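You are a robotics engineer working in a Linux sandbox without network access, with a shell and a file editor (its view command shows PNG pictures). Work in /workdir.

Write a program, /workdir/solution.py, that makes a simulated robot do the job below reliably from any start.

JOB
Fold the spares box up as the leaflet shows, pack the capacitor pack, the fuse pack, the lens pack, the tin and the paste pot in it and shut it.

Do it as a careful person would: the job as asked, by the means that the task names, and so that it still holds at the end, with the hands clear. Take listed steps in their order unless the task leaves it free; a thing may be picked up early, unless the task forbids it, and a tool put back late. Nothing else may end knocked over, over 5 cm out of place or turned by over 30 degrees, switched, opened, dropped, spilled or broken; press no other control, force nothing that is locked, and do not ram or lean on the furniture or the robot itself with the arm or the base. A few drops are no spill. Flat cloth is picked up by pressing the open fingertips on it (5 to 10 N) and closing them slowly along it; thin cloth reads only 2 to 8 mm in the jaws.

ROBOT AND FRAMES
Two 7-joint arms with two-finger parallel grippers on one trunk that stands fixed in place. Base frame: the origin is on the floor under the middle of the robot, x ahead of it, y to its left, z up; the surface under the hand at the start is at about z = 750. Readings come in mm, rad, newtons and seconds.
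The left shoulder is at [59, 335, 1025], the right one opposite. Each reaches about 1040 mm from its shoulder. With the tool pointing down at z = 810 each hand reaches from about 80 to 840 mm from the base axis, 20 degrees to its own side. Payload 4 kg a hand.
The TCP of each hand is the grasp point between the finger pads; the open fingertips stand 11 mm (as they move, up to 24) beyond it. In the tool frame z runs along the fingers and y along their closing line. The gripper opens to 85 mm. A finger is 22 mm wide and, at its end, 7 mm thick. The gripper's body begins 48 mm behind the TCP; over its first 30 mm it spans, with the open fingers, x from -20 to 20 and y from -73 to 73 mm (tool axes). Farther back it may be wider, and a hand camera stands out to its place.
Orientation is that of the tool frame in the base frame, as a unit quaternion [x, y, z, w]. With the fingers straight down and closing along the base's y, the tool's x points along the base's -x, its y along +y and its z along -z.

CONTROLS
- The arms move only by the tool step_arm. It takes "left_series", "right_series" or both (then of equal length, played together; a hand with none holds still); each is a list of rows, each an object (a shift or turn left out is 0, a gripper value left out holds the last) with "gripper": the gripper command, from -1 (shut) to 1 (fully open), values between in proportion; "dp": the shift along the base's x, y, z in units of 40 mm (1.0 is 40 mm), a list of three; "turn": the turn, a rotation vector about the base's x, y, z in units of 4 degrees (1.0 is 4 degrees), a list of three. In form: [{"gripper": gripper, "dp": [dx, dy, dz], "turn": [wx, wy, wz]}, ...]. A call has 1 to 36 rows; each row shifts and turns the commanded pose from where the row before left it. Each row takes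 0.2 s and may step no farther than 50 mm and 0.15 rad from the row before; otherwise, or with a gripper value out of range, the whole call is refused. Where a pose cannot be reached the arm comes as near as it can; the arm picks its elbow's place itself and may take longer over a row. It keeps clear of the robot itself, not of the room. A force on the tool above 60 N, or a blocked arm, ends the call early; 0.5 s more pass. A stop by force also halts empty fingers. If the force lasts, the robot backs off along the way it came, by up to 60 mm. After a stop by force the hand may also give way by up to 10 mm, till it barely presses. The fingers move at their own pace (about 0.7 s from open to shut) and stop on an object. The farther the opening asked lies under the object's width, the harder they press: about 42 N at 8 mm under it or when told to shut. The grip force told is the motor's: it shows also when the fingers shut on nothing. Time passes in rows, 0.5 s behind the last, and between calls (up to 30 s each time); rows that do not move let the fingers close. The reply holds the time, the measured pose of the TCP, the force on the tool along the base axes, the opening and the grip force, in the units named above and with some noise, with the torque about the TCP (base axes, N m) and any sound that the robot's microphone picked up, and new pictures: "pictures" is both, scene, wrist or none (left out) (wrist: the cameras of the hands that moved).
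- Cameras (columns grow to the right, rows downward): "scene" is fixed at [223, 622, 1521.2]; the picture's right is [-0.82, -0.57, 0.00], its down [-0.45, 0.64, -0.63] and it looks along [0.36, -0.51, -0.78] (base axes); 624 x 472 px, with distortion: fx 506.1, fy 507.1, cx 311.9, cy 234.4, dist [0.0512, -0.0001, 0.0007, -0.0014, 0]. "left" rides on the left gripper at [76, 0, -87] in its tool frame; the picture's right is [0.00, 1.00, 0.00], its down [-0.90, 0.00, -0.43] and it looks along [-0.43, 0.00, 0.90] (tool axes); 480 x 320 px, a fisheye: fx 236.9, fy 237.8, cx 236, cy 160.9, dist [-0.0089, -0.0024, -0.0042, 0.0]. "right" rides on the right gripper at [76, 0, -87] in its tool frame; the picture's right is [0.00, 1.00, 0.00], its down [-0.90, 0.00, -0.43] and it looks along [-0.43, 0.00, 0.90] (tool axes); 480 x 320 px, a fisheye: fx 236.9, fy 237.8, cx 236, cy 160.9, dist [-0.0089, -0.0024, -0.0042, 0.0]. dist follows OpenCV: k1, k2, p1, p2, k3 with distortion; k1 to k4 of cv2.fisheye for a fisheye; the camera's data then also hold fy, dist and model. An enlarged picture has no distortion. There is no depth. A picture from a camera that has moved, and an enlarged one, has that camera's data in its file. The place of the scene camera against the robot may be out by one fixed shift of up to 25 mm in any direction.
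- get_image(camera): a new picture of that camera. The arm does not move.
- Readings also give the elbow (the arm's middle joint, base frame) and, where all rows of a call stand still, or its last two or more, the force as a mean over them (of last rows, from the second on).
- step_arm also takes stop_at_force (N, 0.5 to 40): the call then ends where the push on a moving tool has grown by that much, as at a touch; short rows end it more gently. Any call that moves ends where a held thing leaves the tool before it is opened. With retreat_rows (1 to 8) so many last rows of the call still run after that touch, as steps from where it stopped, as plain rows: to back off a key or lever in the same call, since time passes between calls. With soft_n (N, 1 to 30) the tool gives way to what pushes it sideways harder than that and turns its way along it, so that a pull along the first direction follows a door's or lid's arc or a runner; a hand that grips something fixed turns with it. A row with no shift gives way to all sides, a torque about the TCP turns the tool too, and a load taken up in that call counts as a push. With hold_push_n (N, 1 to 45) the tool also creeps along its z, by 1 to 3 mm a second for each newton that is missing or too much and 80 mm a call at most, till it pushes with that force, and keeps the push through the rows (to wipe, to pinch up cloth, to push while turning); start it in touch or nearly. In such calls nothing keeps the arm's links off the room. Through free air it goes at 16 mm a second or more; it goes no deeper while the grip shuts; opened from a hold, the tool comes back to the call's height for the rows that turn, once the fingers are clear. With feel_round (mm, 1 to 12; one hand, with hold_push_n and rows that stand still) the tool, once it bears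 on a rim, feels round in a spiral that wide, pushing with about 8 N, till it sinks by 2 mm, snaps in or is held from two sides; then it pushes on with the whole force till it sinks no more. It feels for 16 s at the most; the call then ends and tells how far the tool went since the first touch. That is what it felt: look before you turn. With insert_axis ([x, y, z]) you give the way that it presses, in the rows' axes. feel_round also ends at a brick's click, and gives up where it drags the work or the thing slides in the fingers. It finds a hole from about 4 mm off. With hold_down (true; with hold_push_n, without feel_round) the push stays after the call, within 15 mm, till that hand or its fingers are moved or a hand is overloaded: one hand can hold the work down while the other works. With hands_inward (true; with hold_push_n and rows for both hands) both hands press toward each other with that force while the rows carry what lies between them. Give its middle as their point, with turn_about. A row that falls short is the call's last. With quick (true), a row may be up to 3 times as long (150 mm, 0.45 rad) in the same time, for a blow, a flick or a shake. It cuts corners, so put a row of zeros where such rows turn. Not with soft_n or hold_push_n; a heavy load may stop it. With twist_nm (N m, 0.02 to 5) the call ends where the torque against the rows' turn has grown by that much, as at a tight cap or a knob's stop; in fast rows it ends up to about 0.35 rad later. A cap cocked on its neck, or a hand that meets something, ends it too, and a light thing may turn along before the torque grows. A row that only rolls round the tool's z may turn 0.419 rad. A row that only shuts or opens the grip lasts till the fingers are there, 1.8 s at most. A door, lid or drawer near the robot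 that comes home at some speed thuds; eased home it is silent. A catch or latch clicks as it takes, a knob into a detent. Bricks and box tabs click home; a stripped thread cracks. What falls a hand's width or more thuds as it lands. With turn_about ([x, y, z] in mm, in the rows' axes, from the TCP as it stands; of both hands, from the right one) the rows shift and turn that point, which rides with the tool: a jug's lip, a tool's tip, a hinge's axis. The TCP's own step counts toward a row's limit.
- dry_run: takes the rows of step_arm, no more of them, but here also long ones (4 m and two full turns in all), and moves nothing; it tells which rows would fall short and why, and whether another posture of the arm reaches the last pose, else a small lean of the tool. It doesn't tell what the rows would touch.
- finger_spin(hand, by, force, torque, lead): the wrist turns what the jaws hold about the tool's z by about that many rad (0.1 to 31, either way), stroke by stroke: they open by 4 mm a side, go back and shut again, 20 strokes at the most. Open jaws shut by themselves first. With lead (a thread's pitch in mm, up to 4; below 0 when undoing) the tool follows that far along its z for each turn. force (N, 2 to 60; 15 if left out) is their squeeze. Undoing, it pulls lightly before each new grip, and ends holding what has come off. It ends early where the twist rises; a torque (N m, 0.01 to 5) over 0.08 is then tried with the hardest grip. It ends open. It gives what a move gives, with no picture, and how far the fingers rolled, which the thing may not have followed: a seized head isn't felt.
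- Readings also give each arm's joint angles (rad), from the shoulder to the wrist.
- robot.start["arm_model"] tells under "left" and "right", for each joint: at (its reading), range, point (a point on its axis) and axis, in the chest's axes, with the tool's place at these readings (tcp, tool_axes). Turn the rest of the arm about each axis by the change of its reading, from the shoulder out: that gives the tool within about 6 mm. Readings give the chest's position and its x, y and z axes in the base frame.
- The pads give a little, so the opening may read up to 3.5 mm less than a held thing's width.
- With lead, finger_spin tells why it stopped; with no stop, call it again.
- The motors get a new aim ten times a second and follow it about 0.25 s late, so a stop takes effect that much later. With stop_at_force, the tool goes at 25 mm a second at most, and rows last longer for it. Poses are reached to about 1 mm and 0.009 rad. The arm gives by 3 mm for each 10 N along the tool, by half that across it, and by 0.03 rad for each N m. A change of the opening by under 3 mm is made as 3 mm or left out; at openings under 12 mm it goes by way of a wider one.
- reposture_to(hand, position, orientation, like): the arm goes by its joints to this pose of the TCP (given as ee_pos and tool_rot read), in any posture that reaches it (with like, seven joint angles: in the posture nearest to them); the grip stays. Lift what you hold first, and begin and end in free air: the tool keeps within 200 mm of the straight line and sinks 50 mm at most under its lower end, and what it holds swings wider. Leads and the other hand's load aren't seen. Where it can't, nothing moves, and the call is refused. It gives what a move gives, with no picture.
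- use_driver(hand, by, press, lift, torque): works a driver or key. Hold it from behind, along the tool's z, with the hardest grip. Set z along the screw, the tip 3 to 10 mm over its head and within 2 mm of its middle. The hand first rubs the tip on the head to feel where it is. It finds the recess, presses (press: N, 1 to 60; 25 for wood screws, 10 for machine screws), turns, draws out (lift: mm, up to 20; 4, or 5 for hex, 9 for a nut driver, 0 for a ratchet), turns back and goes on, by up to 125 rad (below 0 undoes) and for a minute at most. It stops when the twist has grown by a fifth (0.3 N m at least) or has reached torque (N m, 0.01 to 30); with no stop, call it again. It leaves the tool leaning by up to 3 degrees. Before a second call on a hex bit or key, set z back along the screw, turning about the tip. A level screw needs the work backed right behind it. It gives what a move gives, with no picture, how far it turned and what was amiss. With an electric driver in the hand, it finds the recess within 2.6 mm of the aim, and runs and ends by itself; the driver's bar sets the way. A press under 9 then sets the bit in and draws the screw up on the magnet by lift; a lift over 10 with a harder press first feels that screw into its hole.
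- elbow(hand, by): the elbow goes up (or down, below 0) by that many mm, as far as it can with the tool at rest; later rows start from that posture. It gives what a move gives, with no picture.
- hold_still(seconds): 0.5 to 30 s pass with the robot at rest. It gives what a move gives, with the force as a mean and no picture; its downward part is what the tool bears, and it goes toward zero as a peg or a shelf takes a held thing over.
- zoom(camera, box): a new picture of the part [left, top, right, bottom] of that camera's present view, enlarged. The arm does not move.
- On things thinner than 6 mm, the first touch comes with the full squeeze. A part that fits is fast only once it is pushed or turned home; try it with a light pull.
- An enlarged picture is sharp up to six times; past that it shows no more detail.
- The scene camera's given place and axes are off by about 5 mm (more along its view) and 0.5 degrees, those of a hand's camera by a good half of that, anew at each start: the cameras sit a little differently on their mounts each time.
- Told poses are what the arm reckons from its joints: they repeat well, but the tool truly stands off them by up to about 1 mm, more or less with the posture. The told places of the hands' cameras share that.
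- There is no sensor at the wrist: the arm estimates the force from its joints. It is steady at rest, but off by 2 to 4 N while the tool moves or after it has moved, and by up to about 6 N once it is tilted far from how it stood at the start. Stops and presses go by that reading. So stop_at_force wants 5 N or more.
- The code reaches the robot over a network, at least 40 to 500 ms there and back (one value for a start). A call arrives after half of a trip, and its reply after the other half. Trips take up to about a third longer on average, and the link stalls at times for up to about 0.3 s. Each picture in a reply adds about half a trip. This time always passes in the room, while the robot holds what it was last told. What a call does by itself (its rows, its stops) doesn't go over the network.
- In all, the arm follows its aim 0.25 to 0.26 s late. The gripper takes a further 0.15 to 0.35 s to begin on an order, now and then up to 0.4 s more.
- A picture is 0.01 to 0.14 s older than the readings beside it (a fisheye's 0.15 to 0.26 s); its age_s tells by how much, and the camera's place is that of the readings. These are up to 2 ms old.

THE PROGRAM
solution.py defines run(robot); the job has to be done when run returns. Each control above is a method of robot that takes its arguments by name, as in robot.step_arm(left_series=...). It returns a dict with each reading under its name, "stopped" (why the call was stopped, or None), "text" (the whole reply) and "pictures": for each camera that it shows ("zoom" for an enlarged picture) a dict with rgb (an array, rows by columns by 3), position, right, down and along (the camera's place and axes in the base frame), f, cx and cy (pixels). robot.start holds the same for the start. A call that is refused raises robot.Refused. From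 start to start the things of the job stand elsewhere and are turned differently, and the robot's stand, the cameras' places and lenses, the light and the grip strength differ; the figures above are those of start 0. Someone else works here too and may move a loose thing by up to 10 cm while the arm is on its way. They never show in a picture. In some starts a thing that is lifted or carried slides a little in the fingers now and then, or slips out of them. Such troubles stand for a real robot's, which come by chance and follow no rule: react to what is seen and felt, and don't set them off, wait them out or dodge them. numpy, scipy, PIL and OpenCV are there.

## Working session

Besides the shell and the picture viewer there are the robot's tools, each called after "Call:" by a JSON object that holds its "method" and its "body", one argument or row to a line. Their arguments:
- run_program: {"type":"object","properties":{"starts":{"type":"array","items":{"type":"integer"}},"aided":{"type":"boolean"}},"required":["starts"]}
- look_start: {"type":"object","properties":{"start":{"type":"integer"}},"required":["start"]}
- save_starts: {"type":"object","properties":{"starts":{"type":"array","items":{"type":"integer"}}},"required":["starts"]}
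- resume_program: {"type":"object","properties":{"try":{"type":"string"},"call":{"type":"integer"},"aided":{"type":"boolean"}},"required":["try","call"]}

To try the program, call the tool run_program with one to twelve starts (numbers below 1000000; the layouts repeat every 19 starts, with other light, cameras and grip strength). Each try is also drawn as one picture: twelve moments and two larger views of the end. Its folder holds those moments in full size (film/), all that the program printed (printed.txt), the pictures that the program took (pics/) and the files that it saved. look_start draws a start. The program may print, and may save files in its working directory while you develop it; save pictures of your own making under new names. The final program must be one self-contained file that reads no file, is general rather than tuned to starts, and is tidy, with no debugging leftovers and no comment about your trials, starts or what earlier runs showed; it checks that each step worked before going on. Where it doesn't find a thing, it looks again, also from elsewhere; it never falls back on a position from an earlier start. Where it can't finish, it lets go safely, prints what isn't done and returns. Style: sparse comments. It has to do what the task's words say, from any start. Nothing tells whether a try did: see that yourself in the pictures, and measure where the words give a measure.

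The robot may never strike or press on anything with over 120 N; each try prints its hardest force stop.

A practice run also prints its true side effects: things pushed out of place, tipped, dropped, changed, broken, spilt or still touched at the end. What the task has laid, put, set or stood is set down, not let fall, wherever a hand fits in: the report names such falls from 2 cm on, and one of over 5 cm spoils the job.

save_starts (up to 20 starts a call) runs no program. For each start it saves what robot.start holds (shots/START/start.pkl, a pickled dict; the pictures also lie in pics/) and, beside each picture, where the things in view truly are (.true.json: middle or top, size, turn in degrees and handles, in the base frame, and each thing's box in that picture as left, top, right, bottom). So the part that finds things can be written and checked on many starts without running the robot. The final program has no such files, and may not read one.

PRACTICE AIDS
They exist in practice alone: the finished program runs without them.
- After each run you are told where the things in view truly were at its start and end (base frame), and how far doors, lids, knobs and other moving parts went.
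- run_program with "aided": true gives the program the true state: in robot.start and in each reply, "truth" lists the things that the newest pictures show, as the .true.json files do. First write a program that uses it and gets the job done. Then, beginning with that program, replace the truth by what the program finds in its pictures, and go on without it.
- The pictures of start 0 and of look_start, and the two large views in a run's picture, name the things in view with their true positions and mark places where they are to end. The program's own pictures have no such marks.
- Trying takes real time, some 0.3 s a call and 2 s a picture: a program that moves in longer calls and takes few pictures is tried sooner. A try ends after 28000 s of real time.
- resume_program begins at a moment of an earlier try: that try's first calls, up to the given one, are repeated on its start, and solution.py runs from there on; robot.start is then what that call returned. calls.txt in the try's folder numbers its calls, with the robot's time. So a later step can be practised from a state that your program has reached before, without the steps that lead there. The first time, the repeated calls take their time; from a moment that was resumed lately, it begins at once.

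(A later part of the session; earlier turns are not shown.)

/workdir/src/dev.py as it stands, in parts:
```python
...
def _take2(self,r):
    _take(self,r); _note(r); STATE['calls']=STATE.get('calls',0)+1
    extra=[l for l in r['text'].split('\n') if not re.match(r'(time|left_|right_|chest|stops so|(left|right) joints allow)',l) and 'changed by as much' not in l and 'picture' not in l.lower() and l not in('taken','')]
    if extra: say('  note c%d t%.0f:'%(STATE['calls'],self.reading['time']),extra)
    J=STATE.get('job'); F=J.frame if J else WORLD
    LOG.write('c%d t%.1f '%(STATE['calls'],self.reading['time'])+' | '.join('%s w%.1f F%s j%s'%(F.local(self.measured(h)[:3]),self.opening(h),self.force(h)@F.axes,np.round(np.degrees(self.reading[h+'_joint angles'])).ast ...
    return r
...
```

Call:
{"method": "run_program", "body": {
  "starts": [12,9,0,16,5],
  "aided": true
}}

```text
start 12: the program ran to its end; ended at 736 s after 410 calls; force stops 0; side effects: none; picture: runs/042_start12/film.png
truly, at the start (base frame, mm): spares box middle [528.0, 169.0, 752.0], turned 108.0 degrees; capacitor pack middle [535.0, -265.0, 767.0], turned 172.0 degrees; spares box inside top [527.0, 169.0, 753.0], turned 108.0 degrees; fuse pack middle [580.0, -98.0, 764.0], turned 179.0 degrees; lens pack middle [511.0, -177.0, 765.0], turned 170.0 degrees; tin middle [578.0, -183.0, 764.0], turned -179.0 degrees; paste pot middle [512.0, -92.0, 766.0], turned -179.0 degrees; spares box back wall middle [439.0, 140.0, 752.0], turned to -0.0 degrees (shut 90.0, open 0.0); spares box left back ear middle [478.0, 22.0, 752.0], turned to 0.0 degrees (shut 90.0, open 0.0); spares box left lid wing middle [387.0, 3.0, 752.0], turned to 0.0 degrees (shut 90.0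, open 0.0); spares box lid middle [354.0, 112.0, 752.0], turned to -0.0 degrees (shut 90.0, open 0.0); black parts tray middle [542.0, -180.0, 755.0], turned 175.0 degrees; spares box left side middle [567.0, 51.0, 752.0], turned to 0.0 degrees (shut 90.0, open 0.0); spares box lid flap middle [274.0, 85.0, 752.0], turned to 0.0 degrees (shut 90.0, open 0.0); spares box right back ear middle [400.0, 257.0, 752.0], turned to 0.0 degrees (shut 90.0, open 0.0); spares box right lid wing middle [316.0, 219.0, 752.0], turned to 0.0 degrees (shut 90.0, open 0.0)
truly, at the end (base frame, mm): spares box middle [457.0, 144.0, 752.0], turned -40.0 degrees; spares box inside top [458.0, 145.0, 753.0], turned -40.0 degrees; black parts tray middle [542.0, -180.0, 755.0], turned 175.0 degrees; spares box left lid wing middle [386.0, 209.0, 780.0], turned to 92.7 degrees (shut 90.0, open 0.0); spares box left side middle [379.0, 209.0, 774.0], turned to 89.1 degrees (shut 90.0, open 0.0); spares box back wall middle [503.0, 200.0, 774.0], turned to 87.1 degrees (shut 90.0, open 0.0); yellow cloth middle [704.0, 522.0, 772.0], its own corners [[594.0, 491.0, 751.0], [718.0, 485.0, 751.0], [748.0, 602.0, 751.0], [675.0, 468.0, 772.0]], 18% lying open; spares box lid middle [461.0, 149.0, 797.0], turned to 92.3 degrees (shut 90.0, open 0.0)
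truly, parts that move: spares box back wall turns from 90 (shut) to 0 (open) degrees: -0 at the start, -0.7 to 90.6 on the way, 87.1 at the end; spares box left back ear turns from 90 (shut) to 0 (open) degrees: 0 at the start, -69.6 to 161 on the way, 89.3 at the end; spares box left lid wing turns from 90 (shut) to 0 (open) degrees: 0 at the start, 0 to 159.3 on the way, 92.7 at the end; spares box lid turns from 90 (shut) to 0 (open) degrees: -0 at the start, -0 to 92.4 on the way, 92.3 at the end; spares box left side turns from 90 (shut) to 0 (open) degrees: 0 at the start, 0 to 158 on the way, 89.1 at the end; spares box lid flap turns from 90 (shut) to 0 (open) degrees: 0 at the start, -0.8 to 102.2 on the way, 85.7 at the end; spares box right back ear turns from 90 (shut) to 0 (open) degrees: 0 at the start, -73.1 to 158.8 on the way, 89.2 at the end; spares box right lid wing turns from 90 (shut) to 0 (open) degrees: 0 at the start, 0 to 160.6 on the way, 93.4 at the end

start 9: the program ran to its end; ended at 561 s after 331 calls; force stops 0; side effects: none; picture: runs/042_start9/film.png
truly, at the start (base frame, mm): spares box middle [425.0, 140.0, 752.0], turned -33.0 degrees; capacitor pack middle [446.0, -188.0, 767.0], turned -65.0 degrees; spares box inside top [426.0, 142.0, 753.0], turned -33.0 degrees; fuse pack middle [281.0, -240.0, 764.0], turned -58.0 degrees; lens pack middle [386.0, -255.0, 765.0], turned -67.0 degrees; tin middle [354.0, -196.0, 764.0], turned -56.0 degrees; paste pot middle [314.0, -301.0, 766.0], turned -56.0 degrees; spares box front wall middle [373.0, 62.0, 752.0], turned to -0.0 degrees (shut 90.0, open 0.0); spares box wall top middle [358.0, 40.0, 752.0], turned to -0.0 degrees (shut 90.0, open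 0.0); spares box inner wall middle [344.0, 19.0, 752.0], turned to 0.0 degrees (shut 90.0, open 0.0); spares box right front ear middle [475.0, -9.0, 752.0], turned to -0.0 degrees (shut 90.0, open 0.0); spares box left front ear middle [268.0, 128.0, 752.0], turned to 0.0 degrees (shut 90.0, open 0.0); spares box right side middle [528.0, 72.0, 752.0], turned to -0.0 degrees (shut 90.0, open 0.0); spares box left side middle [321.0, 209.0, 752.0], turned to 0.0 degrees (shut 90.0, open 0.0); spares box back wall middle [477.0, 219.0, 752.0], turned to -0.0 degrees (shut 90.0, open 0.0); black parts tray middle [371.0, -227.0, 755.0], turned -62.0 degrees
truly, at the end (base frame, mm): spares box middle [472.0, 82.0, 752.0], turned -11.0 degrees; capacitor pack middle [446.0, -188.0, 767.0], turned -65.0 degrees; spares box inside top [472.0, 84.0, 753.0], turned -11.0 degrees; fuse pack middle [281.0, -240.0, 764.0], turned -58.0 degrees; lens pack middle [386.0, -255.0, 765.0], turned -67.0 degrees; tin middle [354.0, -196.0, 764.0], turned -56.0 degrees; paste pot middle [314.0, -301.0, 766.0], turned -56.0 degrees; spares box lid flap middle [516.0, 308.0, 856.0], turned to 50.7 degrees (shut 90.0, open 0.0); spares box left lid wing middle [409.0, 262.0, 820.0], turned to 93.4 degrees (shut 90.0, open 0.0); black parts tray middle [371.0, -227.0, 755.0], turned -62.0 degrees; spares box lid middle [504.0, 249.0, 804.0], turned to 7.1 degrees (shut 90.0, open 0.0); spares box right lid wing middle [598.0, 224.0, 820.0], turned to 92.1 degrees (shut 90.0, open 0.0); spares box left back ear middle [410.0, 167.0, 774.0], turned to 82.6 degrees (shut 90.0, open 0.0); spares box wall top middle [458.0, 15.0, 797.0], turned to 81.1 degrees (shut 90.0, open 0.0); spares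 box back wall middle [489.0, 173.0, 761.0], turned to 23.9 degrees (shut 90.0, open 0.0); yellow cloth middle [654.0, 472.0, 772.0], its own corners [[544.0, 441.0, 751.0], [667.0, 436.0, 751.0], [698.0, 553.0, 751.0], [625.0, 418.0, 772.0]], 18% lying open
truly, parts that move: spares box front wall turns from 90 (shut) to 0 (open) degrees: -0 at the start, -0 to 90.6 on the way, 89.4 at the end; spares box wall top turns from 90 (shut) to 0 (open) degrees: -0 at the start, -0 to 99.1 on the way, 81.1 at the end; spares box inner wall turns from 90 (shut) to 0 (open) degrees: 0 at the start, 0 to 109.2 on the way, 97.9 at the end; spares box right front ear turns from 90 (shut) to 0 (open) degrees: -0 at the start, -73.8 to 157.2 on the way, 89.6 at the end; spares box left front ear turns from 90 (shut) to 0 (open) degrees: 0 at the start, -74.1 to 151.1 on the way, 89.6 at the end; spares box right side turns from 90 (shut) to 0 (open) degrees: -0 at the start, -0 to 159.3 on the way, 89.6 at the end; spares box left side turns from 90 (shut) to 0 (open) degrees: 0 at the start, 0 to 159.3 on the way, 89.7 at the end; spares box back wall turns from 90 (shut) to 0 (open) degrees: -0 at the start, -0.4 to 71.8 on the way, 23.9 at the end
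Stopped: a pose is out of reach. Not done: packing the capacitor pack, packing the fuse pack, packing the lens pack, packing the tin, packing the paste pot, checking the packing, shutting the lid

start 0: the program ran to its end; ended at 806 s after 442 calls; force stops 0; side effects: none; picture: runs/042_start0/film.png
truly, at the start (base frame, mm): spares box middle [537.0, 205.0, 752.0], turned -26.0 degrees; capacitor pack middle [531.0, -96.0, 767.0], turned 90.0 degrees; spares box inside top [538.0, 206.0, 753.0], turned -26.0 degrees; fuse pack middle [702.0, -119.0, 764.0], turned 97.0 degrees; lens pack middle [615.0, -61.0, 765.0], turned 88.0 degrees; tin middle [618.0, -128.0, 764.0], turned 99.0 degrees; paste pot middle [699.0, -50.0, 766.0], turned 99.0 degrees; spares box left side middle [426.0, 259.0, 752.0], turned to 0.0 degrees (shut 90.0, open 0.0); spares box left back ear middle [467.0, 343.0, 752.0], turned to 0.0 degrees (shut 90.0, open 0.0); spares box back wall middle [579.0, 290.0, 752.0], turned to -0.0 degrees (shut 90.0, open 0.0); spares box front wall middle [496.0, 120.0, 752.0], turned to -0.0 degrees (shut 90.0, open 0.0); spares box left front ear middle [384.0, 172.0, 752.0], turned to 0.0 degrees (shut 90.0, open 0.0); spares box wall top middle [485.0, 96.0, 752.0], turned to 0.0 degrees (shut 90.0, open 0.0); spares box inner wall middle [474.0, 74.0, 752.0], turned to 0.0 degrees (shut 90.0, open 0.0); spares box left lid wing middle [516.0, 422.0, 752.0], turned to 0.0 degrees (shut 90.0, open 0.0); spares box lid middle [617.0, 370.0, 752.0], turned to -0.0 degrees (shut 90.0, open 0.0)
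truly, at the end (base frame, mm): spares box inside top [466.0, 164.0, 753.0], turned -21.0 degrees; spares box back wall middle [491.0, 230.0, 774.0], turned to 87.2 degrees (shut 90.0, open 0.0); spares box left lid wing middle [376.0, 200.0, 780.0], turned to 91.9 degrees (shut 90.0, open 0.0); spares box left side middle [370.0, 198.0, 774.0], turned to 89.4 degrees (shut 90.0, open 0.0); spares box lid middle [468.0, 169.0, 797.0], turned to 92.9 degrees (shut 90.0, open 0.0); black parts tray middle [616.0, -92.0, 755.0], turned 93.0 degrees
truly, parts that move: spares box left side turns from 90 (shut) to 0 (open) degrees: 0 at the start, 0 to 158.9 on the way, 89.4 at the end; spares box left back ear turns from 90 (shut) to 0 (open) degrees: 0 at the start, -72.7 to 160.7 on the way, 89.3 at the end; spares box back wall turns from 90 (shut) to 0 (open) degrees: -0 at the start, -0.4 to 90.6 on the way, 87.2 at the end; spares box front wall turns from 90 (shut) to 0 (open) degrees: -0 at the start, -0 to 90.6 on the way, 89.5 at the end; spares box left front ear turns from 90 (shut) to 0 (open) degrees: 0 at the start, -72.7 to 159.9 on the way, 89.6 at the end; spares box wall top turns from 90 (shut) to 0 (open) degrees: 0 at the start, 0 to 81.2 on the way, 81.2 at the end; spares box inner wall turns from 90 (shut) to 0 (open) degrees: 0 at the start, 0 to 109.7 on the way, 99.2 at the end; spares box left lid wing turns from 90 (shut) to 0 (open) degrees: 0 at the start, 0 to 158.3 on the way, 91.9 at the end

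start 16: the program ran to its end; ended at 707 s after 398 calls; force stops 0; side effects: none; picture: runs/042_start16/film.png
truly, at the start (base frame, mm): spares box middle [497.0, 25.0, 752.0], turned -90.0 degrees; capacitor pack middle [548.0, -224.0, 767.0], turned 77.0 degrees; spares box inside top [499.0, 25.0, 753.0], turned -90.0 degrees; fuse pack middle [711.0, -282.0, 764.0], turned 84.0 degrees; lens pack middle [637.0, -207.0, 765.0], turned 75.0 degrees; tin middle [626.0, -273.0, 764.0], turned 86.0 degrees; paste pot middle [722.0, -214.0, 766.0], turned 86.0 degrees; black parts tray middle [632.0, -238.0, 755.0], turned 80.0 degrees; spares box front wall middle [403.0, 25.0, 752.0], turned to -0.0 degrees (shut 90.0, open 0.0); spares box wall top middle [377.0, 25.0, 752.0], turned to -0.0 degrees (shut 90.0, open 0.0); spares box left side middle [497.0, 149.0, 752.0], turned to 0.0 degrees (shut 90.0, open 0.0); spares box left front ear middle [401.0, 149.0, 752.0], turned to -0.0 degrees (shut 90.0, open 0.0); spares box right side middle [497.0, -99.0, 752.0], turned to 0.0 degrees (shut 90.0, open 0.0); spares box inner wall middle [352.0, 25.0, 752.0], turned to -0.0 degrees (shut 90.0, open 0.0); spares box right back ear middle [590.0, -99.0, 752.0], turned to 0.0 degrees (shut 90.0, open 0.0); spares box back wall middle [591.0, 25.0, 752.0], turned to -0.0 degrees (shut 90.0, open 0.0)
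truly, at the end (base frame, mm): spares box middle [478.0, 75.0, 752.0], turned -16.0 degrees; spares box inside top [479.0, 77.0, 753.0], turned -16.0 degrees; black parts tray middle [632.0, -238.0, 755.0], turned 80.0 degrees; spares box left back ear middle [424.0, 162.0, 774.0], turned to 89.4 degrees (shut 90.0, open 0.0); spares box wall top middle [460.0, 9.0, 797.0], turned to 83.4 degrees (shut 90.0, open 0.0); spares box back wall middle [498.0, 145.0, 774.0], turned to 87.1 degrees (shut 90.0, open 0.0)
truly, parts that move: spares box front wall turns from 90 (shut) to 0 (open) degrees: -0 at the start, -0 to 90.6 on the way, 89.5 at the end; spares box wall top turns from 90 (shut) to 0 (open) degrees: -0 at the start, -0 to 99.2 on the way, 83.4 at the end; spares box left side turns from 90 (shut) to 0 (open) degrees: 0 at the start, 0 to 158.8 on the way, 90.3 at the end; spares box left front ear turns from 90 (shut) to 0 (open) degrees: -0 at the start, -72.4 to 156.8 on the way, 89.6 at the end; spares box right side turns from 90 (shut) to 0 (open) degrees: 0 at the start, 0 to 159.6 on the way, 89.9 at the end; spares box inner wall turns from 90 (shut) to 0 (open) degrees: -0 at the start, -0 to 109 on the way, 97.1 at the end; spares box right back ear turns from 90 (shut) to 0 (open) degrees: 0 at the start, -74.8 to 160.6 on the way, 89.3 at the end; spares box back wall turns from 90 (shut) to 0 (open) degrees: -0 at the start, -0.4 to 90.6 on the way, 87.1 at the end

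start 5: the program ran to its end; ended at 626 s after 382 calls; force stops 0; side effects: none; picture: runs/042_start5/film.png
truly, at the start (base frame, mm): spares box middle [378.0, 228.0, 752.0], turned -83.0 degrees; capacitor pack middle [455.0, -95.0, 767.0], turned 54.0 degrees; spares box inside top [380.0, 228.0, 753.0], turned -83.0 degrees; fuse pack middle [581.0, -213.0, 764.0], turned 61.0 degrees; lens pack middle [543.0, -115.0, 765.0], turned 52.0 degrees; tin middle [506.0, -171.0, 764.0], turned 63.0 degrees; paste pot middle [618.0, -155.0, 766.0], turned 63.0 degrees; spares box back wall middle [472.0, 240.0, 752.0], turned to -0.0 degrees (shut 90.0, open 0.0); spares box lid middle [560.0, 251.0, 752.0], turned to -0.0 degrees (shut 90.0, open 0.0); spares box right back ear middle [487.0, 117.0, 752.0], turned to 0.0 degrees (shut 90.0, open 0.0); spares box right lid wing middle [578.0, 138.0, 752.0], turned to 0.0 degrees (shut 90.0, open 0.0); spares box right side middle [394.0, 105.0, 752.0], turned to 0.0 degrees (shut 90.0, open 0.0); spares box lid flap middle [644.0, 262.0, 752.0], turned to -0.0 degrees (shut 90.0, open 0.0); spares box left back ear middle [456.0, 363.0, 752.0], turned to 0.0 degrees (shut 90.0, open 0.0); spares box left lid wing middle [549.0, 364.0, 752.0], turned to 0.0 degrees (shut 90.0, open 0.0); black parts tray middle [526.0, -141.0, 755.0], turned 57.0 degrees
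truly, at the end (base frame, mm): spares box inside top [447.0, 159.0, 753.0], turned -6.0 degrees; spares box back wall middle [454.0, 229.0, 774.0], turned to 87.3 degrees (shut 90.0, open 0.0); black parts tray middle [526.0, -141.0, 755.0], turned 57.0 degrees; yellow cloth middle [654.0, 572.0, 772.0], its own corners [[544.0, 541.0, 751.0], [668.0, 535.0, 751.0], [698.0, 652.0, 751.0], [625.0, 518.0, 772.0]], 18% lying open; spares box left lid wing middle [351.0, 171.0, 777.0], turned to 92.7 degrees (shut 90.0, open 0.0); spares box lid middle [447.0, 164.0, 794.0], turned to 94.9 degrees (shut 90.0, open 0.0); spares box left side middle [345.0, 167.0, 774.0], turned to 89.6 degrees (shut 90.0, open 0.0); spares box right lid wing middle [543.0, 152.0, 777.0], turned to 90.9 degrees (shut 90.0, open 0.0)
truly, parts that move: spares box back wall turns from 90 (shut) to 0 (open) degrees: -0 at the start, -0.5 to 90.6 on the way, 87.3 at the end; spares box lid turns from 90 (shut) to 0 (open) degrees: -0 at the start, -0 to 94.9 on the way, 94.9 at the end; spares box right back ear turns from 90 (shut) to 0 (open) degrees: 0 at the start, -70.6 to 160.4 on the way, 89.5 at the end; spares box right lid wing turns from 90 (shut) to 0 (open) degrees: 0 at the start, 0 to 157.8 on the way, 90.9 at the end; spares box right side turns from 90 (shut) to 0 (open) degrees: 0 at the start, 0 to 158.3 on the way, 89.3 at the end; spares box lid flap turns from 90 (shut) to 0 (open) degrees: -0 at the start, -1.1 to 100.1 on the way, 84.5 at the end; spares box left back ear turns from 90 (shut) to 0 (open) degrees: 0 at the start, -68.1 to 160.8 on the way, 89.4 at the end; spares box left lid wing turns from 90 (shut) to 0 (open) degrees: 0 at the start, 0 to 160.6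 on the way, 92.7 at the end
```

```bash
cd /workdir && cp solution.py runs/sol_042.py && cut -c1-190 runs/042_start12/out.txt; for s in 9 0 16 5; do echo == $s; grep -B1 -E "TROUBLE|note|CLEAR|EASE|ELBOW" runs/042_start$s/out.txt | grep -v "^--" | cut -c1-200 | head -24; done
```

```text
new s0 c0 t0 at [0. 0.] 0
  EASE -7 right at 4 of 5 find_box 801
  note c2 t4: ['right hand out of reach, approached as far as the arm can: row 1']
  ELBOW c2 right 110->52
  note c4 t8: ['right hand out of reach, approached as far as the arm can: row 1']
  note c13 t23: ['left hand out of reach, approached as far as the arm can: row 1']
  note c14 t24: ['right hand out of reach, approached as far as the arm can: row 1']
  ELBOW c14 right 70->45
   #0 c17 lrl q0.94 mv [527.4 168.2] 108.4 err [-0.9  1. ] 0.0  (1.9s)
raise_side[1] s1 c17 t25 at [527. 168.] 108
  note c19 t32: ['left hand out of reach, approached as far as the arm can: row 1']
  ELBOW c19 left 58->58
   #1 c22 rl q0.92 mv [-0.  -0.8] 0.1 err [-1.   0.2] 0.1  (0.1s)
   #2 c40 l q0.93,0.93 mv [-0.6 -0.2] -0.1 err [-0.2  0.4] 0.4 s+ 96/93 fe+ -42/-40 be+ -43/-40 (0.3s)
slide_to_site s2 c40 t66 at [528. 168.] 108
   #3 c45 l q0.74 mv [ 1. -0.] -0.1 err [0.9 0.4] 0.3  (0.1s)
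   #4 c54 l q0.95 mv [1.2 0.4] -0.0 err [ 0.3 -1.4] 0.2  (0.1s)
raise_side[2] s3 c54 t101 at [451. 145.] -40
  note c56 t111: ['right hand out of reach, approached as far as the arm can: row 1']
  ELBOW c56 right 70->50
   #5 c59 lr q0.94 mv [-0.4 -1.6] 0.3 err [-0.1 -2.9] 0.4 s+ 88/90 (0.1s)
   #6 c77 r q0.97,0.97 mv [0.2 0.7] 0.2 err [-0.9 -2. ] 0.1 s- 92/93 fe- -39/-37 be- -37/-37 (0.3s)
fold_ear[1, -1] s4 c77 t146 at [450. 144.] -40
  note c81 t161: ['right hand out of reach, approached as far as the arm can: row 1']
  ELBOW c81 right 68->52
   #7 c84 lr q0.95 mv [ 1.4 -0.5] -0.2 err [ 0.5 -2.5] -0.1  (0.2s)
   #8 c92 r q0.99,0.99 mv [0.7 0.2] -0.1 err [ 1.  -2.4] -0.2 fe+ 83/81 (0.3s)
fold_ear[-1, -1] s5 c92 t178 at [452. 143.] -40
   #9 c95 r q0.90 mv [-0.4  0.3] 0.1 err [ 0.5 -2.2] -0.0  (0.1s)
   #10 c100 r q0.95,0.97 mv [-0.2  0.2] 0.1 err [ 0.1 -2.2] 0.2 s- 86/85 fe- 83/83 (0.2s)
lift_front s6 c100 t193 at [452. 143.] -40
   #11 c103 r q0.91 mv [ 0.1 -0.1] 0.2 err [ 0.2 -2.3] 0.3  (0.1s)
   #12 c113 r q0.98,0.98 mv [ 2.5 -0.6] 0.8 err [ 0.5 -3.6] 0.1 fw 29/25 (0.2s)
curl_front s7 c113 t214 at [453. 141.] -39
   #13 c116 r q0.89 mv [-0.2  1.3] -0.0 err [ 0.4 -2.2] 0.1  (0.1s)
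   #14 c130 r q0.99,0.99 mv [ 0.  -0.6] -0.1 err [ 0.4 -2.8] -0.0 fw 52/50 wt 57/55 iw 32/30 s- 92/90 s+ 91/91 fe+ 83/88 (0.3s)
lock_front s8 c130 t248 at [454. 142.] -39
   #15 c133 r q0.95 mv [-0.  -3.5] 0.1 err [ 0.4 -6.3] 0.1 fw 56/50 wt 52/55 iw 27/30 fe+ 83/88 (0.1s)
   #16 c144 r q0.96,0.96 mv [0.6 4.2] 0.1 err [ 0.7 -1.9] 0.2 fw 91/90 wt 85/78 iw 95/101 (0.3s)
seat_tabs s9 c144 t273 at [454. 142.] -39
  note c147 t281: ['right hand out of reach, approached as far as the arm can: row 1']
  ELBOW c147 right 72->54
   #17 c150 rl q0.93 mv [-1.4  0.2] -0.1 err [-0.7 -1.6] 0.2 wt 85/78 iw 95/101 (0.2s)
  note c152 t286: ['heard: click, click']
fold_ear[-1, 1] s10 c154 t288 at [453. 143.] -39
   #18 c157 l q0.90 mv [-0.9 -0.8] -0.1 err [-1.5 -2.6] 0.3 fe- 83/90 (0.1s)
   #19 c162 l q0.94,0.96 mv [-0.7  0.3] -0.2 err [-2.  -2.4] -0.2 fe- 82/90 be- 83/83 (0.3s)
fold_ear[1, 1] s11 c162 t301 at [452. 144.] -39
   #20 c165 l q0.76 mv [ 0.4 -0.1] -0.1 err [-1.7 -2.6] -0.3 fe- 82/90 (0.1s)
   #21 c170 l q0.87,0.88 mv [ 0.9 -0.9] 0.4 err [-0.7 -3.6] 0.2 fe- 80/90 fe+ 84/90 be+ 83/82 (0.4s)
lift_back s12 c170 t316 at [452. 142.] -39
  note c173 t322: ['right hand out of reach, approached as far as the arm can: row 1']
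  note c174 t323: ['left hand out of reach, approached as far as the arm can: row 1']
   #22 c177 rl q0.97 mv [0.4 2.6] -0.1 err [-0.4 -1. ] 0.1  (0.2s)
   #23 c193 l q0.92,0.95 mv [0.5 0.5] -1.3 err [-1.  -0.9] -0.3 bw 29/28 l 8 fe- 76/90 be- 87/83 be+ 87/82 (0.3s)
fold_tuck[('wing', -1)] s13 c193 t350 at [455. 144.] -40
   #24 c198 rl q0.81 mv [-1.7 -1.1] -0.4 err [-2.6 -2. ] -0.7 s- 94/90 be- 81/83 (0.2s)
   #25 c207 l q0.89,0.89 mv [0.3 0.9] 0.4 err [-2.6 -2.2] -0.1 b 34/32 be+ 87/82 (0.3s)
   #26 c210 l q0.88 mv [0.1 0.3] 0.1 err [-2.6 -2. ] 0.0 be+ 87/82 (0.2s)
   #27 c222 l q0.97,0.89 mv [0.9 0.6] 0.0 err [-1.7 -2. ] 0.1 b 30/31 bw 25/25 w- 92/93 be+ 87/82 (0.4s)
fold_tuck[('wing', 1)] s14 c222 t396 at [455. 145.] -40
   #28 c225 l q0.93 mv [-1.8 -0.7] -0.2 err [-3.5 -2.7] -0.1 be+ 87/82 (0.1s)
   #29 c237 l q0.97,0.96 mv [1.7 3. ] 0.6 err [-1.7  0.3] 0.4 be+ 87/82 w+ 92/94 (0.4s)
fold_tuck['flap'] s15 c237 t425 at [456. 147.] -40
   #30 c240 l q0.78 mv [ 2.1 -2.1] -0.1 err [ 0.3 -1.8] 0.3 be+ 87/82 (0.2s)
   #31 c251 l q0.62,0.64,0.72,0.53 mv [-0.2 -0.7] 0.1 err [ 0.2 -2.5] 0.4 f 23/51 be+ 87/82 (0.8s)
  TROUBLE c251: it did not stay folded
  note c265 t480: ['left hand out of reach, approached as far as the arm can: row 1']
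  note c266 t481: ['right hand out of reach, approached as far as the arm can: row 1']
  ELBOW c266 right 78->62
   #32 c269 lrl q0.92,0.93 mv [-0.6 -1.9] -0.1 err [ 0.  -2.6] 0.3 b 0 bw 21/24 l 10/6 f 49/51 fe- 83 fe+ 84/90 be+ 88/81 (2.4s)
fold_tuck['flap'] s15 c269 t482 at [454. 142.] -40
unpin_lid s16 c269 t482 at [454. 142.] -40
pack['capacitor pack'] s17 c269 t482 at [454. 142.] -40
   i0 c276 cap 0.77 -1,1 | fus 0.77 -3,0 | len 0.87 -2,-0 | tin 1.02 -1,-0 | pas 0.81 -1,-1
   i1 c279 cap 0.82 1,-1 | fus 0.50 -0,-3 | len 0.75 -0,-2 | tin 0.93 0,-2 | pas 0.80 -1,-1
   #33 c286 lr q0.73 mv [0.9 1.6] 0.4 err [ 0.8 -1. ] 0.4 wt 75/82 fe- 78/90 fe+ 84/90 (0.2s)
   i2 c294 cap 0.64 2,2 | fus 0.28  | len 0.00  | tin 0.25  | pas 0.33 19,29
pack['fuse pack'] s18 c294 t532 at [456. 143.] -39
   i3 c298 cap 0.31 5,-7 | fus 0.90 1,-0 | len 0.28  | tin 0.95 -0,1 | pas 0.85 -0,-0
   #34 c305 lr q0.87 mv [-0.3  0.2] -0.2 err [ 0.4 -1. ] 0.1 wt 68/82 fe- 85/90 fe+ 84/90 (0.3s)
   i4 c313 cap 0.69 -1,-1 | fus 0.84 0,1 | len 0.00  | tin 0.10  | pas 0.39 -1,0
pack['lens pack'] s19 c313 t564 at [456. 143.] -39
   i5 c317 cap 0.00  | fus 0.17  | len 0.89 0,-1 | tin 0.83 -1,-1 | pas 0.84 -1,-1
   #35 c324 lr q0.80 mv [0.1 0.6] 0.1 err [ 0.5 -0.3] 0.4 wt 60/82 fe- 81/90 fe+ 84/90 (0.3s)
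   i6 c332 cap 0.72 0,-1 | fus 0.81 1,1 | len 0.85 1,1 | tin 0.35 -66,80 | pas 0.63 -0,-2
pack['tin'] s20 c332 t597 at [456. 143.] -39
   i7 c336 cap 0.00  | fus 0.00  | len 0.00  | tin 0.94 -0,-0 | pas 0.84 -0,-1
   #36 c343 lr q0.81 mv [0.2 0.3] 0.1 err [0.7 0. ] 0.4 wt 52/82 fe- 79/90 fe+ 84/90 (0.2s)
   i8 c351 cap 0.73 1,-0 | fus 0.67 2,2 | len 0.39 19,-13 | tin 0.65 2,1 | pas 0.01 
pack['paste pot'] s21 c351 t629 at [457. 144.] -39
   i9 c355 cap 0.00  | fus 0.14  | len 0.06  | tin 0.12  | pas 0.35 25,14
  note c357 t643: ['right hand out of reach, approached as far as the arm can: row 1']
   i10 c362 cap 0.00  | fus 0.22  | len 0.00  | tin 0.19  | pas 0.81 -1,1
   i11 c365 cap 0.00  | fus 0.00  | len 0.00  | tin 0.14  | pas 0.91 -1,0
   #37 c372 lr q0.86 mv [-0.2  0.1] -0.1 err [0.4 0.1] 0.3 wt 45/82 fe- 83/90 fe+ 84/90 (0.3s)
   i12 c380 cap 0.68 1,-1 | fus 0.74 1,-0 | len 0.86 1,-0 | tin 0.75 1,-1 | pas 0.94 -0,1
check_packing s22 c380 t677 at [457. 144.] -39
   #38 c384 lr q0.92 mv [-0.3  0.1] -0.1 err [0.2 0.2] 0.2 wt 41/82 fe- 79/90 fe+ 84/90 (0.3s)
   i13 c385 cap 0.68 -0,-1 | fus 0.77 2,2 | len 0.87 1,1 | tin 0.80 -1,0 | pas 0.89 -0,2
shut_lid s23 c385 t682 at [456. 144.] -40
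   #39 c389 rl q0.95 mv [-0.7 -0.6] -0.3 err [-0.5 -0.4] -0.1 wt 40/82 fe- 85/90 (0.3s)
  EASE -23 right at 0 of 1 shut_lid 1237
  EASE -26 right at 0 of 1 shut_lid 1239
  EASE -25 right at 1 of 4 shut_lid 1246
   #40 c407 lr q0.88,0.89 mv [0.8 0.8] 0.1 err [-0.4 -0.2] 0.2 wt 30/85 iw 102/96 bw 91/87 l 92/92 f 86/86 fe+ 80/90 (0.5s)
== 9
new s0 c0 t0 at [0. 0.] 0
  EASE -6 right at 4 of 5 find_box 801
  note c2 t4: ['right hand out of reach, approached as far as the arm can: row 1']
  note c8 t16: ['left hand out of reach, approached as far as the arm can: row 1']
  note c9 t18: ['right hand out of reach, approached as far as the arm can: row 1']
  note c14 t26: ['left hand out of reach, approached as far as the arm can: row 1']
  note c15 t27: ['right hand out of reach, approached as far as the arm can: row 1']
raise_side[1] s1 c18 t28 at [424. 140.] -34
  note c20 t39: ['right hand out of reach, approached as far as the arm can: row 1']
slide_to_site s2 c40 t71 at [423. 140.] -34
  note c45 t89: ['left hand out of reach, approached as far as the arm can: row 1']
  ELBOW c45 left 141->50
raise_side[2] s3 c55 t104 at [469.  88.] -10
  note c57 t113: ['right hand out of reach, approached as far as the arm can: row 1']
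fold_ear[1, -1] s4 c77 t144 at [468.  88.] -10
  note c81 t159: ['right hand out of reach, approached as far as the arm can: row 1']
   #15 c134 r q0.95 mv [ 0.4 -0.6] -0.3 err [-0.6 -2.3] -0.0 fe+ 82/88 (0.2s)
  note c139 t257: ['stopped in row 4 (right hand): the held thing left the tool; the commanded pose is now the measured one']
   #16 c146 r q0.99,0.99 mv [-0.6 -5.7] -0.8 err [-1.2 -0.7] -0.1 iw 32/50 fe+ 82/88 (0.3s)
  TROUBLE c146: the tabs are not in their slots
  note c152 t283: ['right hand out of reach, approached as far as the arm can: row 1']
  ELBOW c152 right 74->49
  note c161 t297: ['right hand out of reach, approached as far as the arm can: row 1']
seat_tabs s9 c183 t332 at [470.  81.] -10
== 0
new s0 c0 t0 at [0. 0.] 0
  note c2 t3: ['left hand out of reach, approached as far as the arm can: row 1']
  note c3 t5: ['right hand out of reach, approached as far as the arm can: row 1']
  ELBOW c3 right 92->69
  note c5 t10: ['right hand out of reach, approached as far as the arm can: row 1']
  note c14 t24: ['left hand out of reach, approached as far as the arm can: row 1']
  ELBOW c14 left 96->81
  note c15 t25: ['right hand out of reach, approached as far as the arm can: row 1']
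  ELBOW c15 right 79->67
fold_ear[1, -1] s4 c76 t143 at [459. 160.] -20
  note c80 t161: ['left hand out of reach, approached as far as the arm can: row 1']
  note c81 t162: ['right hand out of reach, approached as far as the arm can: row 1']
   #14 c130 r q0.70,0.96 mv [-0.6 -1.7] 0.2 err [-0.7 -2.3] 0.7 fw -0/2 wt -0/1 iw -0/1 s- 94/92 s+ 92/92 (0.3s)
  TROUBLE c130: the front wall did not curl over
  note c136 t267: ['right hand out of reach, approached as far as the arm can: row 1']
  note c145 t281: ['right hand out of reach, approached as far as the arm can: row 1']
curl_front s7 c148 t282 at [461. 160.] -19
  note c150 t294: ['right hand out of reach, approached as far as the arm can: row 1']
   #20 c189 rl q0.95 mv [-0.5  0.4] -0.2 err [ 0.1 -0.6] 0.3 wt 85/72 iw 95/107 (0.2s)
  note c191 t364: ['heard: click, click']
fold_tuck['flap'] s15 c274 t504 at [465. 162.] -21
  note c276 t510: ['left hand out of reach, approached as far as the arm can: row 1']
  ELBOW c276 left 72->46
   #34 c289 l q0.60,0.66,0.48,0.59 mv [-0.1 -0.1] -0.0 err [ 0.  -0.5] 0.1 wt 85/79 f 29/50 (1.0s)
== 16
new s0 c0 t0 at [0. 0.] 0
  EASE -29 right at 4 of 5 find_box 801
  note c2 t4: ['right hand out of reach, approached as far as the arm can: row 1']
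  ELBOW c2 right 169->60
  EASE -14 right at 2 of 5 find_box 801
  note c4 t8: ['right hand out of reach, approached as far as the arm can: row 1']
  note c13 t23: ['left hand out of reach, approached as far as the arm can: row 1']
  ELBOW c13 left 78->58
  note c14 t24: ['right hand out of reach, approached as far as the arm can: row 1']
raise_side[1] s1 c17 t26 at [496.  25.] -90
  note c19 t33: ['left hand out of reach, approached as far as the arm can: row 1']
fold_ear[-1, -1] s5 c90 t174 at [475.  77.] -15
  note c92 t179: ['right hand out of reach, approached as far as the arm can: row 1']
   #15 c132 r q0.98 mv [-0.1 -1.1] -0.3 err [-0.6 -3.3] 0.1 fe+ 82/88 (0.1s)
  note c136 t259: ['stopped in row 9 (right hand): the held thing left the tool; the commanded pose is now the measured one']
   #17 c149 rl q0.93 mv [1.3 0. ] -0.0 err [ 0.9 -0.9] 0.1 wt 85/80 (0.2s)
  note c151 t280: ['heard: click, click']
lift_back s12 c168 t309 at [476.  74.] -15
  note c171 t315: ['right hand out of reach, approached as far as the arm can: row 1']
   #31 c248 l q0.53,0.63,0.68,0.61 mv [-1.6  0.5] -0.7 err [-1.8 -0. ] -1.3 f 29/51 (0.8s)
  TROUBLE c248: it did not stay folded
  note c262 t470: ['left hand out of reach, approached as far as the arm can: row 1']
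  ELBOW c262 left 70->52
  note c263 t471: ['right hand out of reach, approached as far as the arm can: row 1']
== 5
new s0 c0 t0 at [0. 0.] 0
  note c2 t3: ['left hand out of reach, approached as far as the arm can: row 1']
  ELBOW c2 left 83->58
  note c3 t4: ['right hand out of reach, approached as far as the arm can: row 1']
  note c13 t20: ['right hand out of reach, approached as far as the arm can: row 1']
raise_side[2] s3 c49 t84 at [440. 161.] -6
  note c51 t93: ['right hand out of reach, approached as far as the arm can: row 1']
  ELBOW c51 right 145->65
fold_ear[-1, -1] s5 c84 t152 at [444. 160.] -5
  note c86 t156: ['right hand out of reach, approached as far as the arm can: row 1']
   #15 c126 r q0.99 mv [ 0.7 -1. ] -0.3 err [ 0.9 -4.3] -0.1 fe+ 83/88 (0.1s)
  note c130 t230: ['stopped in row 9 (right hand): the held thing left the tool; the commanded pose is now the measured one']
   #17 c143 rl q0.92 mv [ 0.4 -0.3] -0.1 err [ 0.4 -1.6] -0.1 wt 85/79 (0.2s)
  note c145 t252: ['heard: click, click']
fold_tuck['flap'] s15 c228 t377 at [444. 161.] -6
  note c230 t382: ['left hand out of reach, approached as far as the arm can: row 1']
  ELBOW c230 left 81->58
pack['tin'] s20 c312 t511 at [447. 159.] -5
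  note c315 t519: ['right hand out of reach, approached as far as the arm can: row 1']
shut_lid s23 c356 t576 at [447. 159.] -5
  note c358 t585: ['right hand out of reach, approached as far as the arm can: row 1']
  ELBOW c358 right 90->65
```

View /workdir/runs/042_start12/film.png

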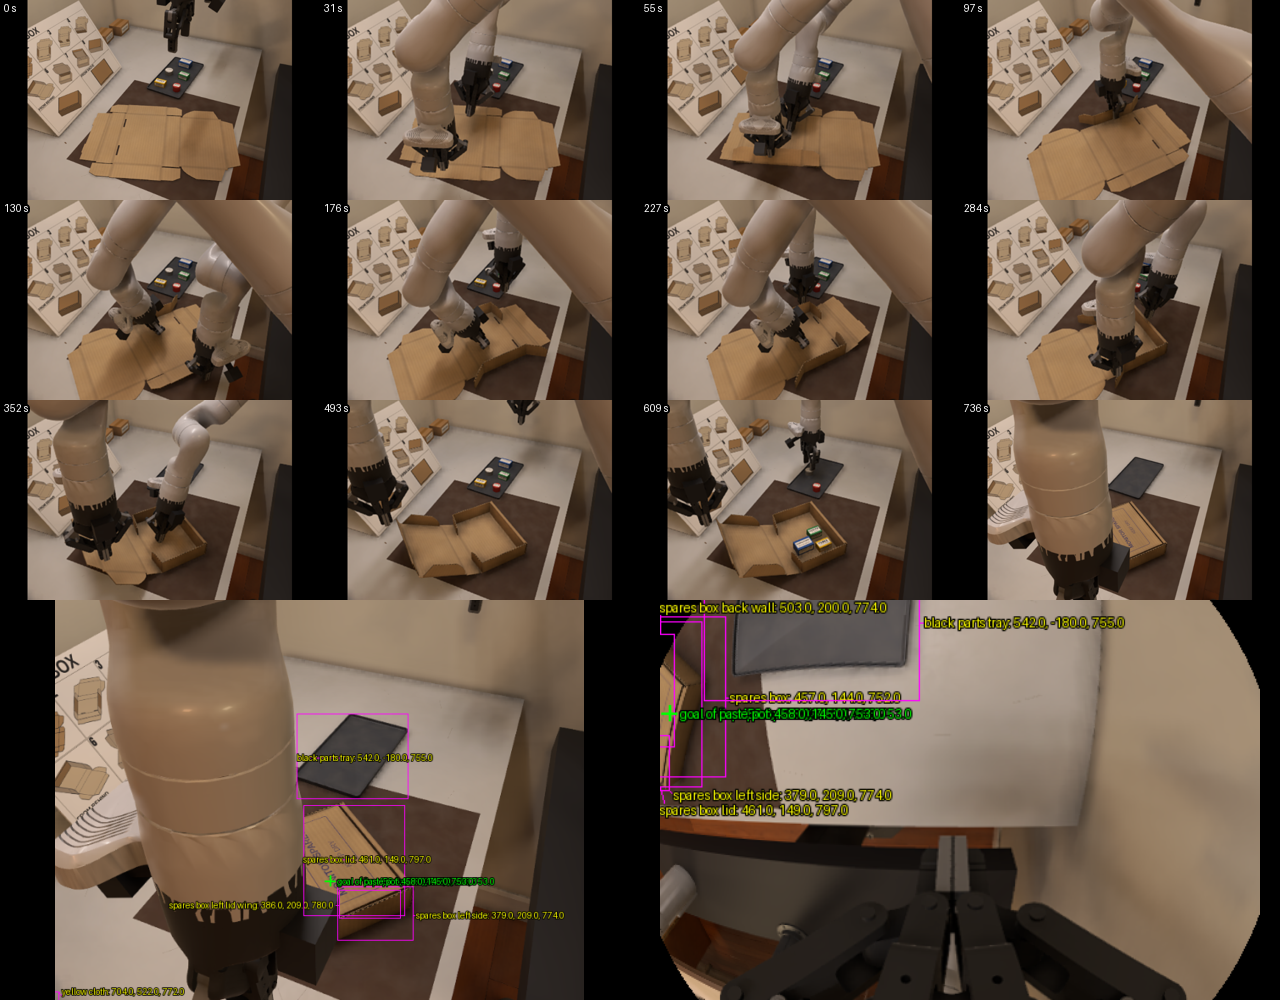

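```bash
cd /workdir && sed -i "s/and l not in('taken','')\]/and l not in('taken','') and not l.endswith('can: row 1')]/" src/dev.py; f(){ grep -v "can: row 1'\]" runs/042_start$1/out.txt; }; f 9 | tail -32 | cut -c1-210 | head -22; echo; f 0 | grep -A7 "^lift_front" | cut -c1-160;  f 0 | grep -A2 "^curl_front" | tail -3| cut -c1-160; grep -h "## elbow" runs/042_start*/log.txt | awk '{printf "%s %s %s; ",substr($3,1,1),$4,$6}'; echo; grep -B1 "## elbow" runs/042_start0/log.txt | grep "^c" | sed 's/\[[^]]*\] w[0-9.]* F\[[^]]*\]//g' | head -8
```

```text
  TROUBLE c301: a pose is out of reach
  note c304 t528: ['the right forearm leant on something, up to 35 N', 'stopped in row 5 (right hand): the arm was blocked (forearm on something outside); the commanded pose is now the measured one']
  note c305 t529: ['the right forearm leant on something, up to 11 N']
  note c306 t530: ['right hand out of reach, approached as far as the arm can: row 1', 'the right forearm leant on something, up to 45 N', 'stopped (right hand): the arm was blocked; the commanded pose is now t
  ELBOW c306 right 414->402
  note c307 t532: ['right hand out of reach, approached as far as the arm can: row 5 (row 5: joint 6, 7 at its end (1 is at the shoulder); short by 8.0 mm and 0.052 rad)', 'the right forearm leant on something,
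  note c308 t533: ['right hand out of reach, approached as far as the arm can: row 1 (row 1: joint 6, 7 at its end (1 is at the shoulder); short by 15.0 mm and 0.105 rad)']
  note c309 t534: ['right hand out of reach, approached as far as the arm can: row 1 (row 1: joint 6, 7 at its end (1 is at the shoulder); short by 16.0 mm and 0.105 rad)']
  note c310 t534: ['right hand out of reach, approached as far as the arm can: row 1 (row 1: joint 6, 7 at its end (1 is at the shoulder); short by 17.0 mm and 0.122 rad)']
   #36 c310  q mv [0. 0.] 0.0   (0.2s)
  TROUBLE in recover c310: a pose is out of reach
  note c313 t538: ['the right forearm leant on something, up to 41 N', 'stopped in row 7 (right hand): the arm was blocked (forearm on something outside); the commanded pose is now the measured one']
  note c314 t540: ['the right forearm leant on something, up to 10 N']
  note c315 t541: ['right hand out of reach, approached as far as the arm can: row 1', 'the right forearm leant on something, up to 26 N']
  ELBOW c315 right 390->281
  note c316 t543: ['right hand out of reach, approached as far as the arm can: row 6 (row 6: joint 6, 7 at its end (1 is at the shoulder); short by 11.0 mm and 0.087 rad)']
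  note c317 t544: ['right hand out of reach, approached as far as the arm can: row 1 (row 1: joint 6, 7 at its end (1 is at the shoulder); short by 15.0 mm and 0.122 rad)']
  note c318 t545: ['right hand out of reach, approached as far as the arm can: row 1 (row 1: joint 6, 7 at its end (1 is at the shoulder); short by 16.0 mm and 0.122 rad)']
  note c319 t546: ['right hand out of reach, approached as far as the arm can: row 1 (row 1: joint 6, 7 at its end (1 is at the shoulder); short by 16.0 mm and 0.122 rad)']
   #37 c319  q mv [0. 0.] 0.0   (0.2s)
  TROUBLE in recover c319: a pose is out of reach
  note c322 t550: ['the right forearm leant on something, up to 27 N', 'stopped in row 8 (right hand): the arm was blocked (forearm on something outside); the commanded pose is now the measured one']

lift_front s6 c100 t194 at [459. 162.] -20
   #11 c103 r q0.93 mv [ 0.3 -0.2] 0.1 err [-0.5 -0.7] 0.2  (0.1s)
   #12 c113 r q0.90,0.94 mv [ 1.6 -0.5] 0.3 err [ 0.3 -1.2] 0.3 fw 21/0 (0.3s)
curl_front s7 c113 t215 at [461. 161.] -19
   #13 c116 r q0.92 mv [-0.   0.7] 0.2 err [ 0.3 -0.5] 0.5 fw 9/0 wt -8/1 iw -7 (0.1s)
   #14 c130 r q0.70,0.96 mv [-0.6 -1.7] 0.2 err [-0.7 -2.3] 0.7 fw -0/2 wt -0/1 iw -0/1 s- 94/92 s+ 92/92 (0.3s)
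  TROUBLE c130: the front wall did not curl over
   #15 c148 lrl q0.93 mv [0.9 0.4] -0.3 err [ 0.3 -1.8] 0.4  (1.3s)
curl_front s7 c148 t282 at [461. 160.] -19
   #16 c153 lr q0.76 mv [-0.3  0.9] -0.0 err [-0.1 -1. ] 0.3  (0.2s)
   #17 c170 r q0.94,0.93 mv [ 0.3 -0.1] -0.0 err [-0.1 -1. ] 0.2 fw 49/48 wt 57/46 iw 32/54 fe+ 80/88 (0.3s)
l 56->12 0.7; r 92->69 0.3; r 89->30 0.4; l 96->81 0.6; r 79->67 0.3; l 64->36 1.8; r 61->44 1.7; r 64->43 1.2; r 67->44 1.7; r 55->20 1.0; l 72->46 1.2; r 63->44 2.2; l 63->36 1.3; r 65->41 1.8; r 110->52 0.2; r 65->40 0.3; l 70->42 0.3; r 70->45 0.5; l 58->58 0.4; r 70->50 1.7; r 68->52 1.2; r 72->54 2.0; r 58->24 0.9; l 56->24 1.4; l 56->13 1.6; r 78->62 1.7; r 63->32 0.5; r 169->60 0.2; r 56->21 0.6; l 78->58 0.9; r 87->32 0.7; l 64->26 1.3; r 58->24 0.5; r 56->23 1.9; l 70->52 0.2; r 61->38 0.6; r 66->34 0.9; l 83->58 0.5; r 69->36 0.3; r 62->41 0.6; r 145->65 0.7; r 61->28 0.8; l 81->58 1.0; r 57->21 0.9; r 90->65 0.4; r 132->43 0.2; l 57->19 0.9; r 55->32 1.2; l 58->13 0.7; r 90->41 1.3; r 58->37 0.8; l 141->50 1.9; r 71->43 1.5; r 76->17 3.1; r 74->49 2.0; r 60->33 1.6; r 227->98 1.6; r 116->69 1.5; r 129->97 0.7; l 89->74 0.5; r 414->402 4.8; r 390->281 1.5; r 374->259 1.3; 
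c2 t3.4  j[  7  19  -6  88   2  73 167] |  j[-26  17 -62  87  15  84 144]
c3 t4.8  j[  7  19  -6  88   2  73 167] |  j[-20  15 -52  87  12  83 148]
c5 t9.6  j[ 11  19   3  82  -1  79 122] |  j[ 26  31 -13  64   7  86 116]
c14 t23.9  j[  39   22   46   83  -16   81 -104] |  j[  54   33   40   65  -21   88 -104]
c15 t25.2  j[  39   22   46   83  -16   81 -104] |  j[  51   32   34   65  -17   88 -107]
c80 t161.2  j[  9  35  14 109 -43  56 -41] |  j[ 47  55  26  58 -23  71 -43]
c81 t162.4  j[  9  35  14 109 -43  56 -41] |  j[ 44  54  20  58 -17  70 -46]
c136 t266.8  j[  23   19   21   82   -7   80 -112] |  j[  45   31   23   64  -12   87 -110]
```

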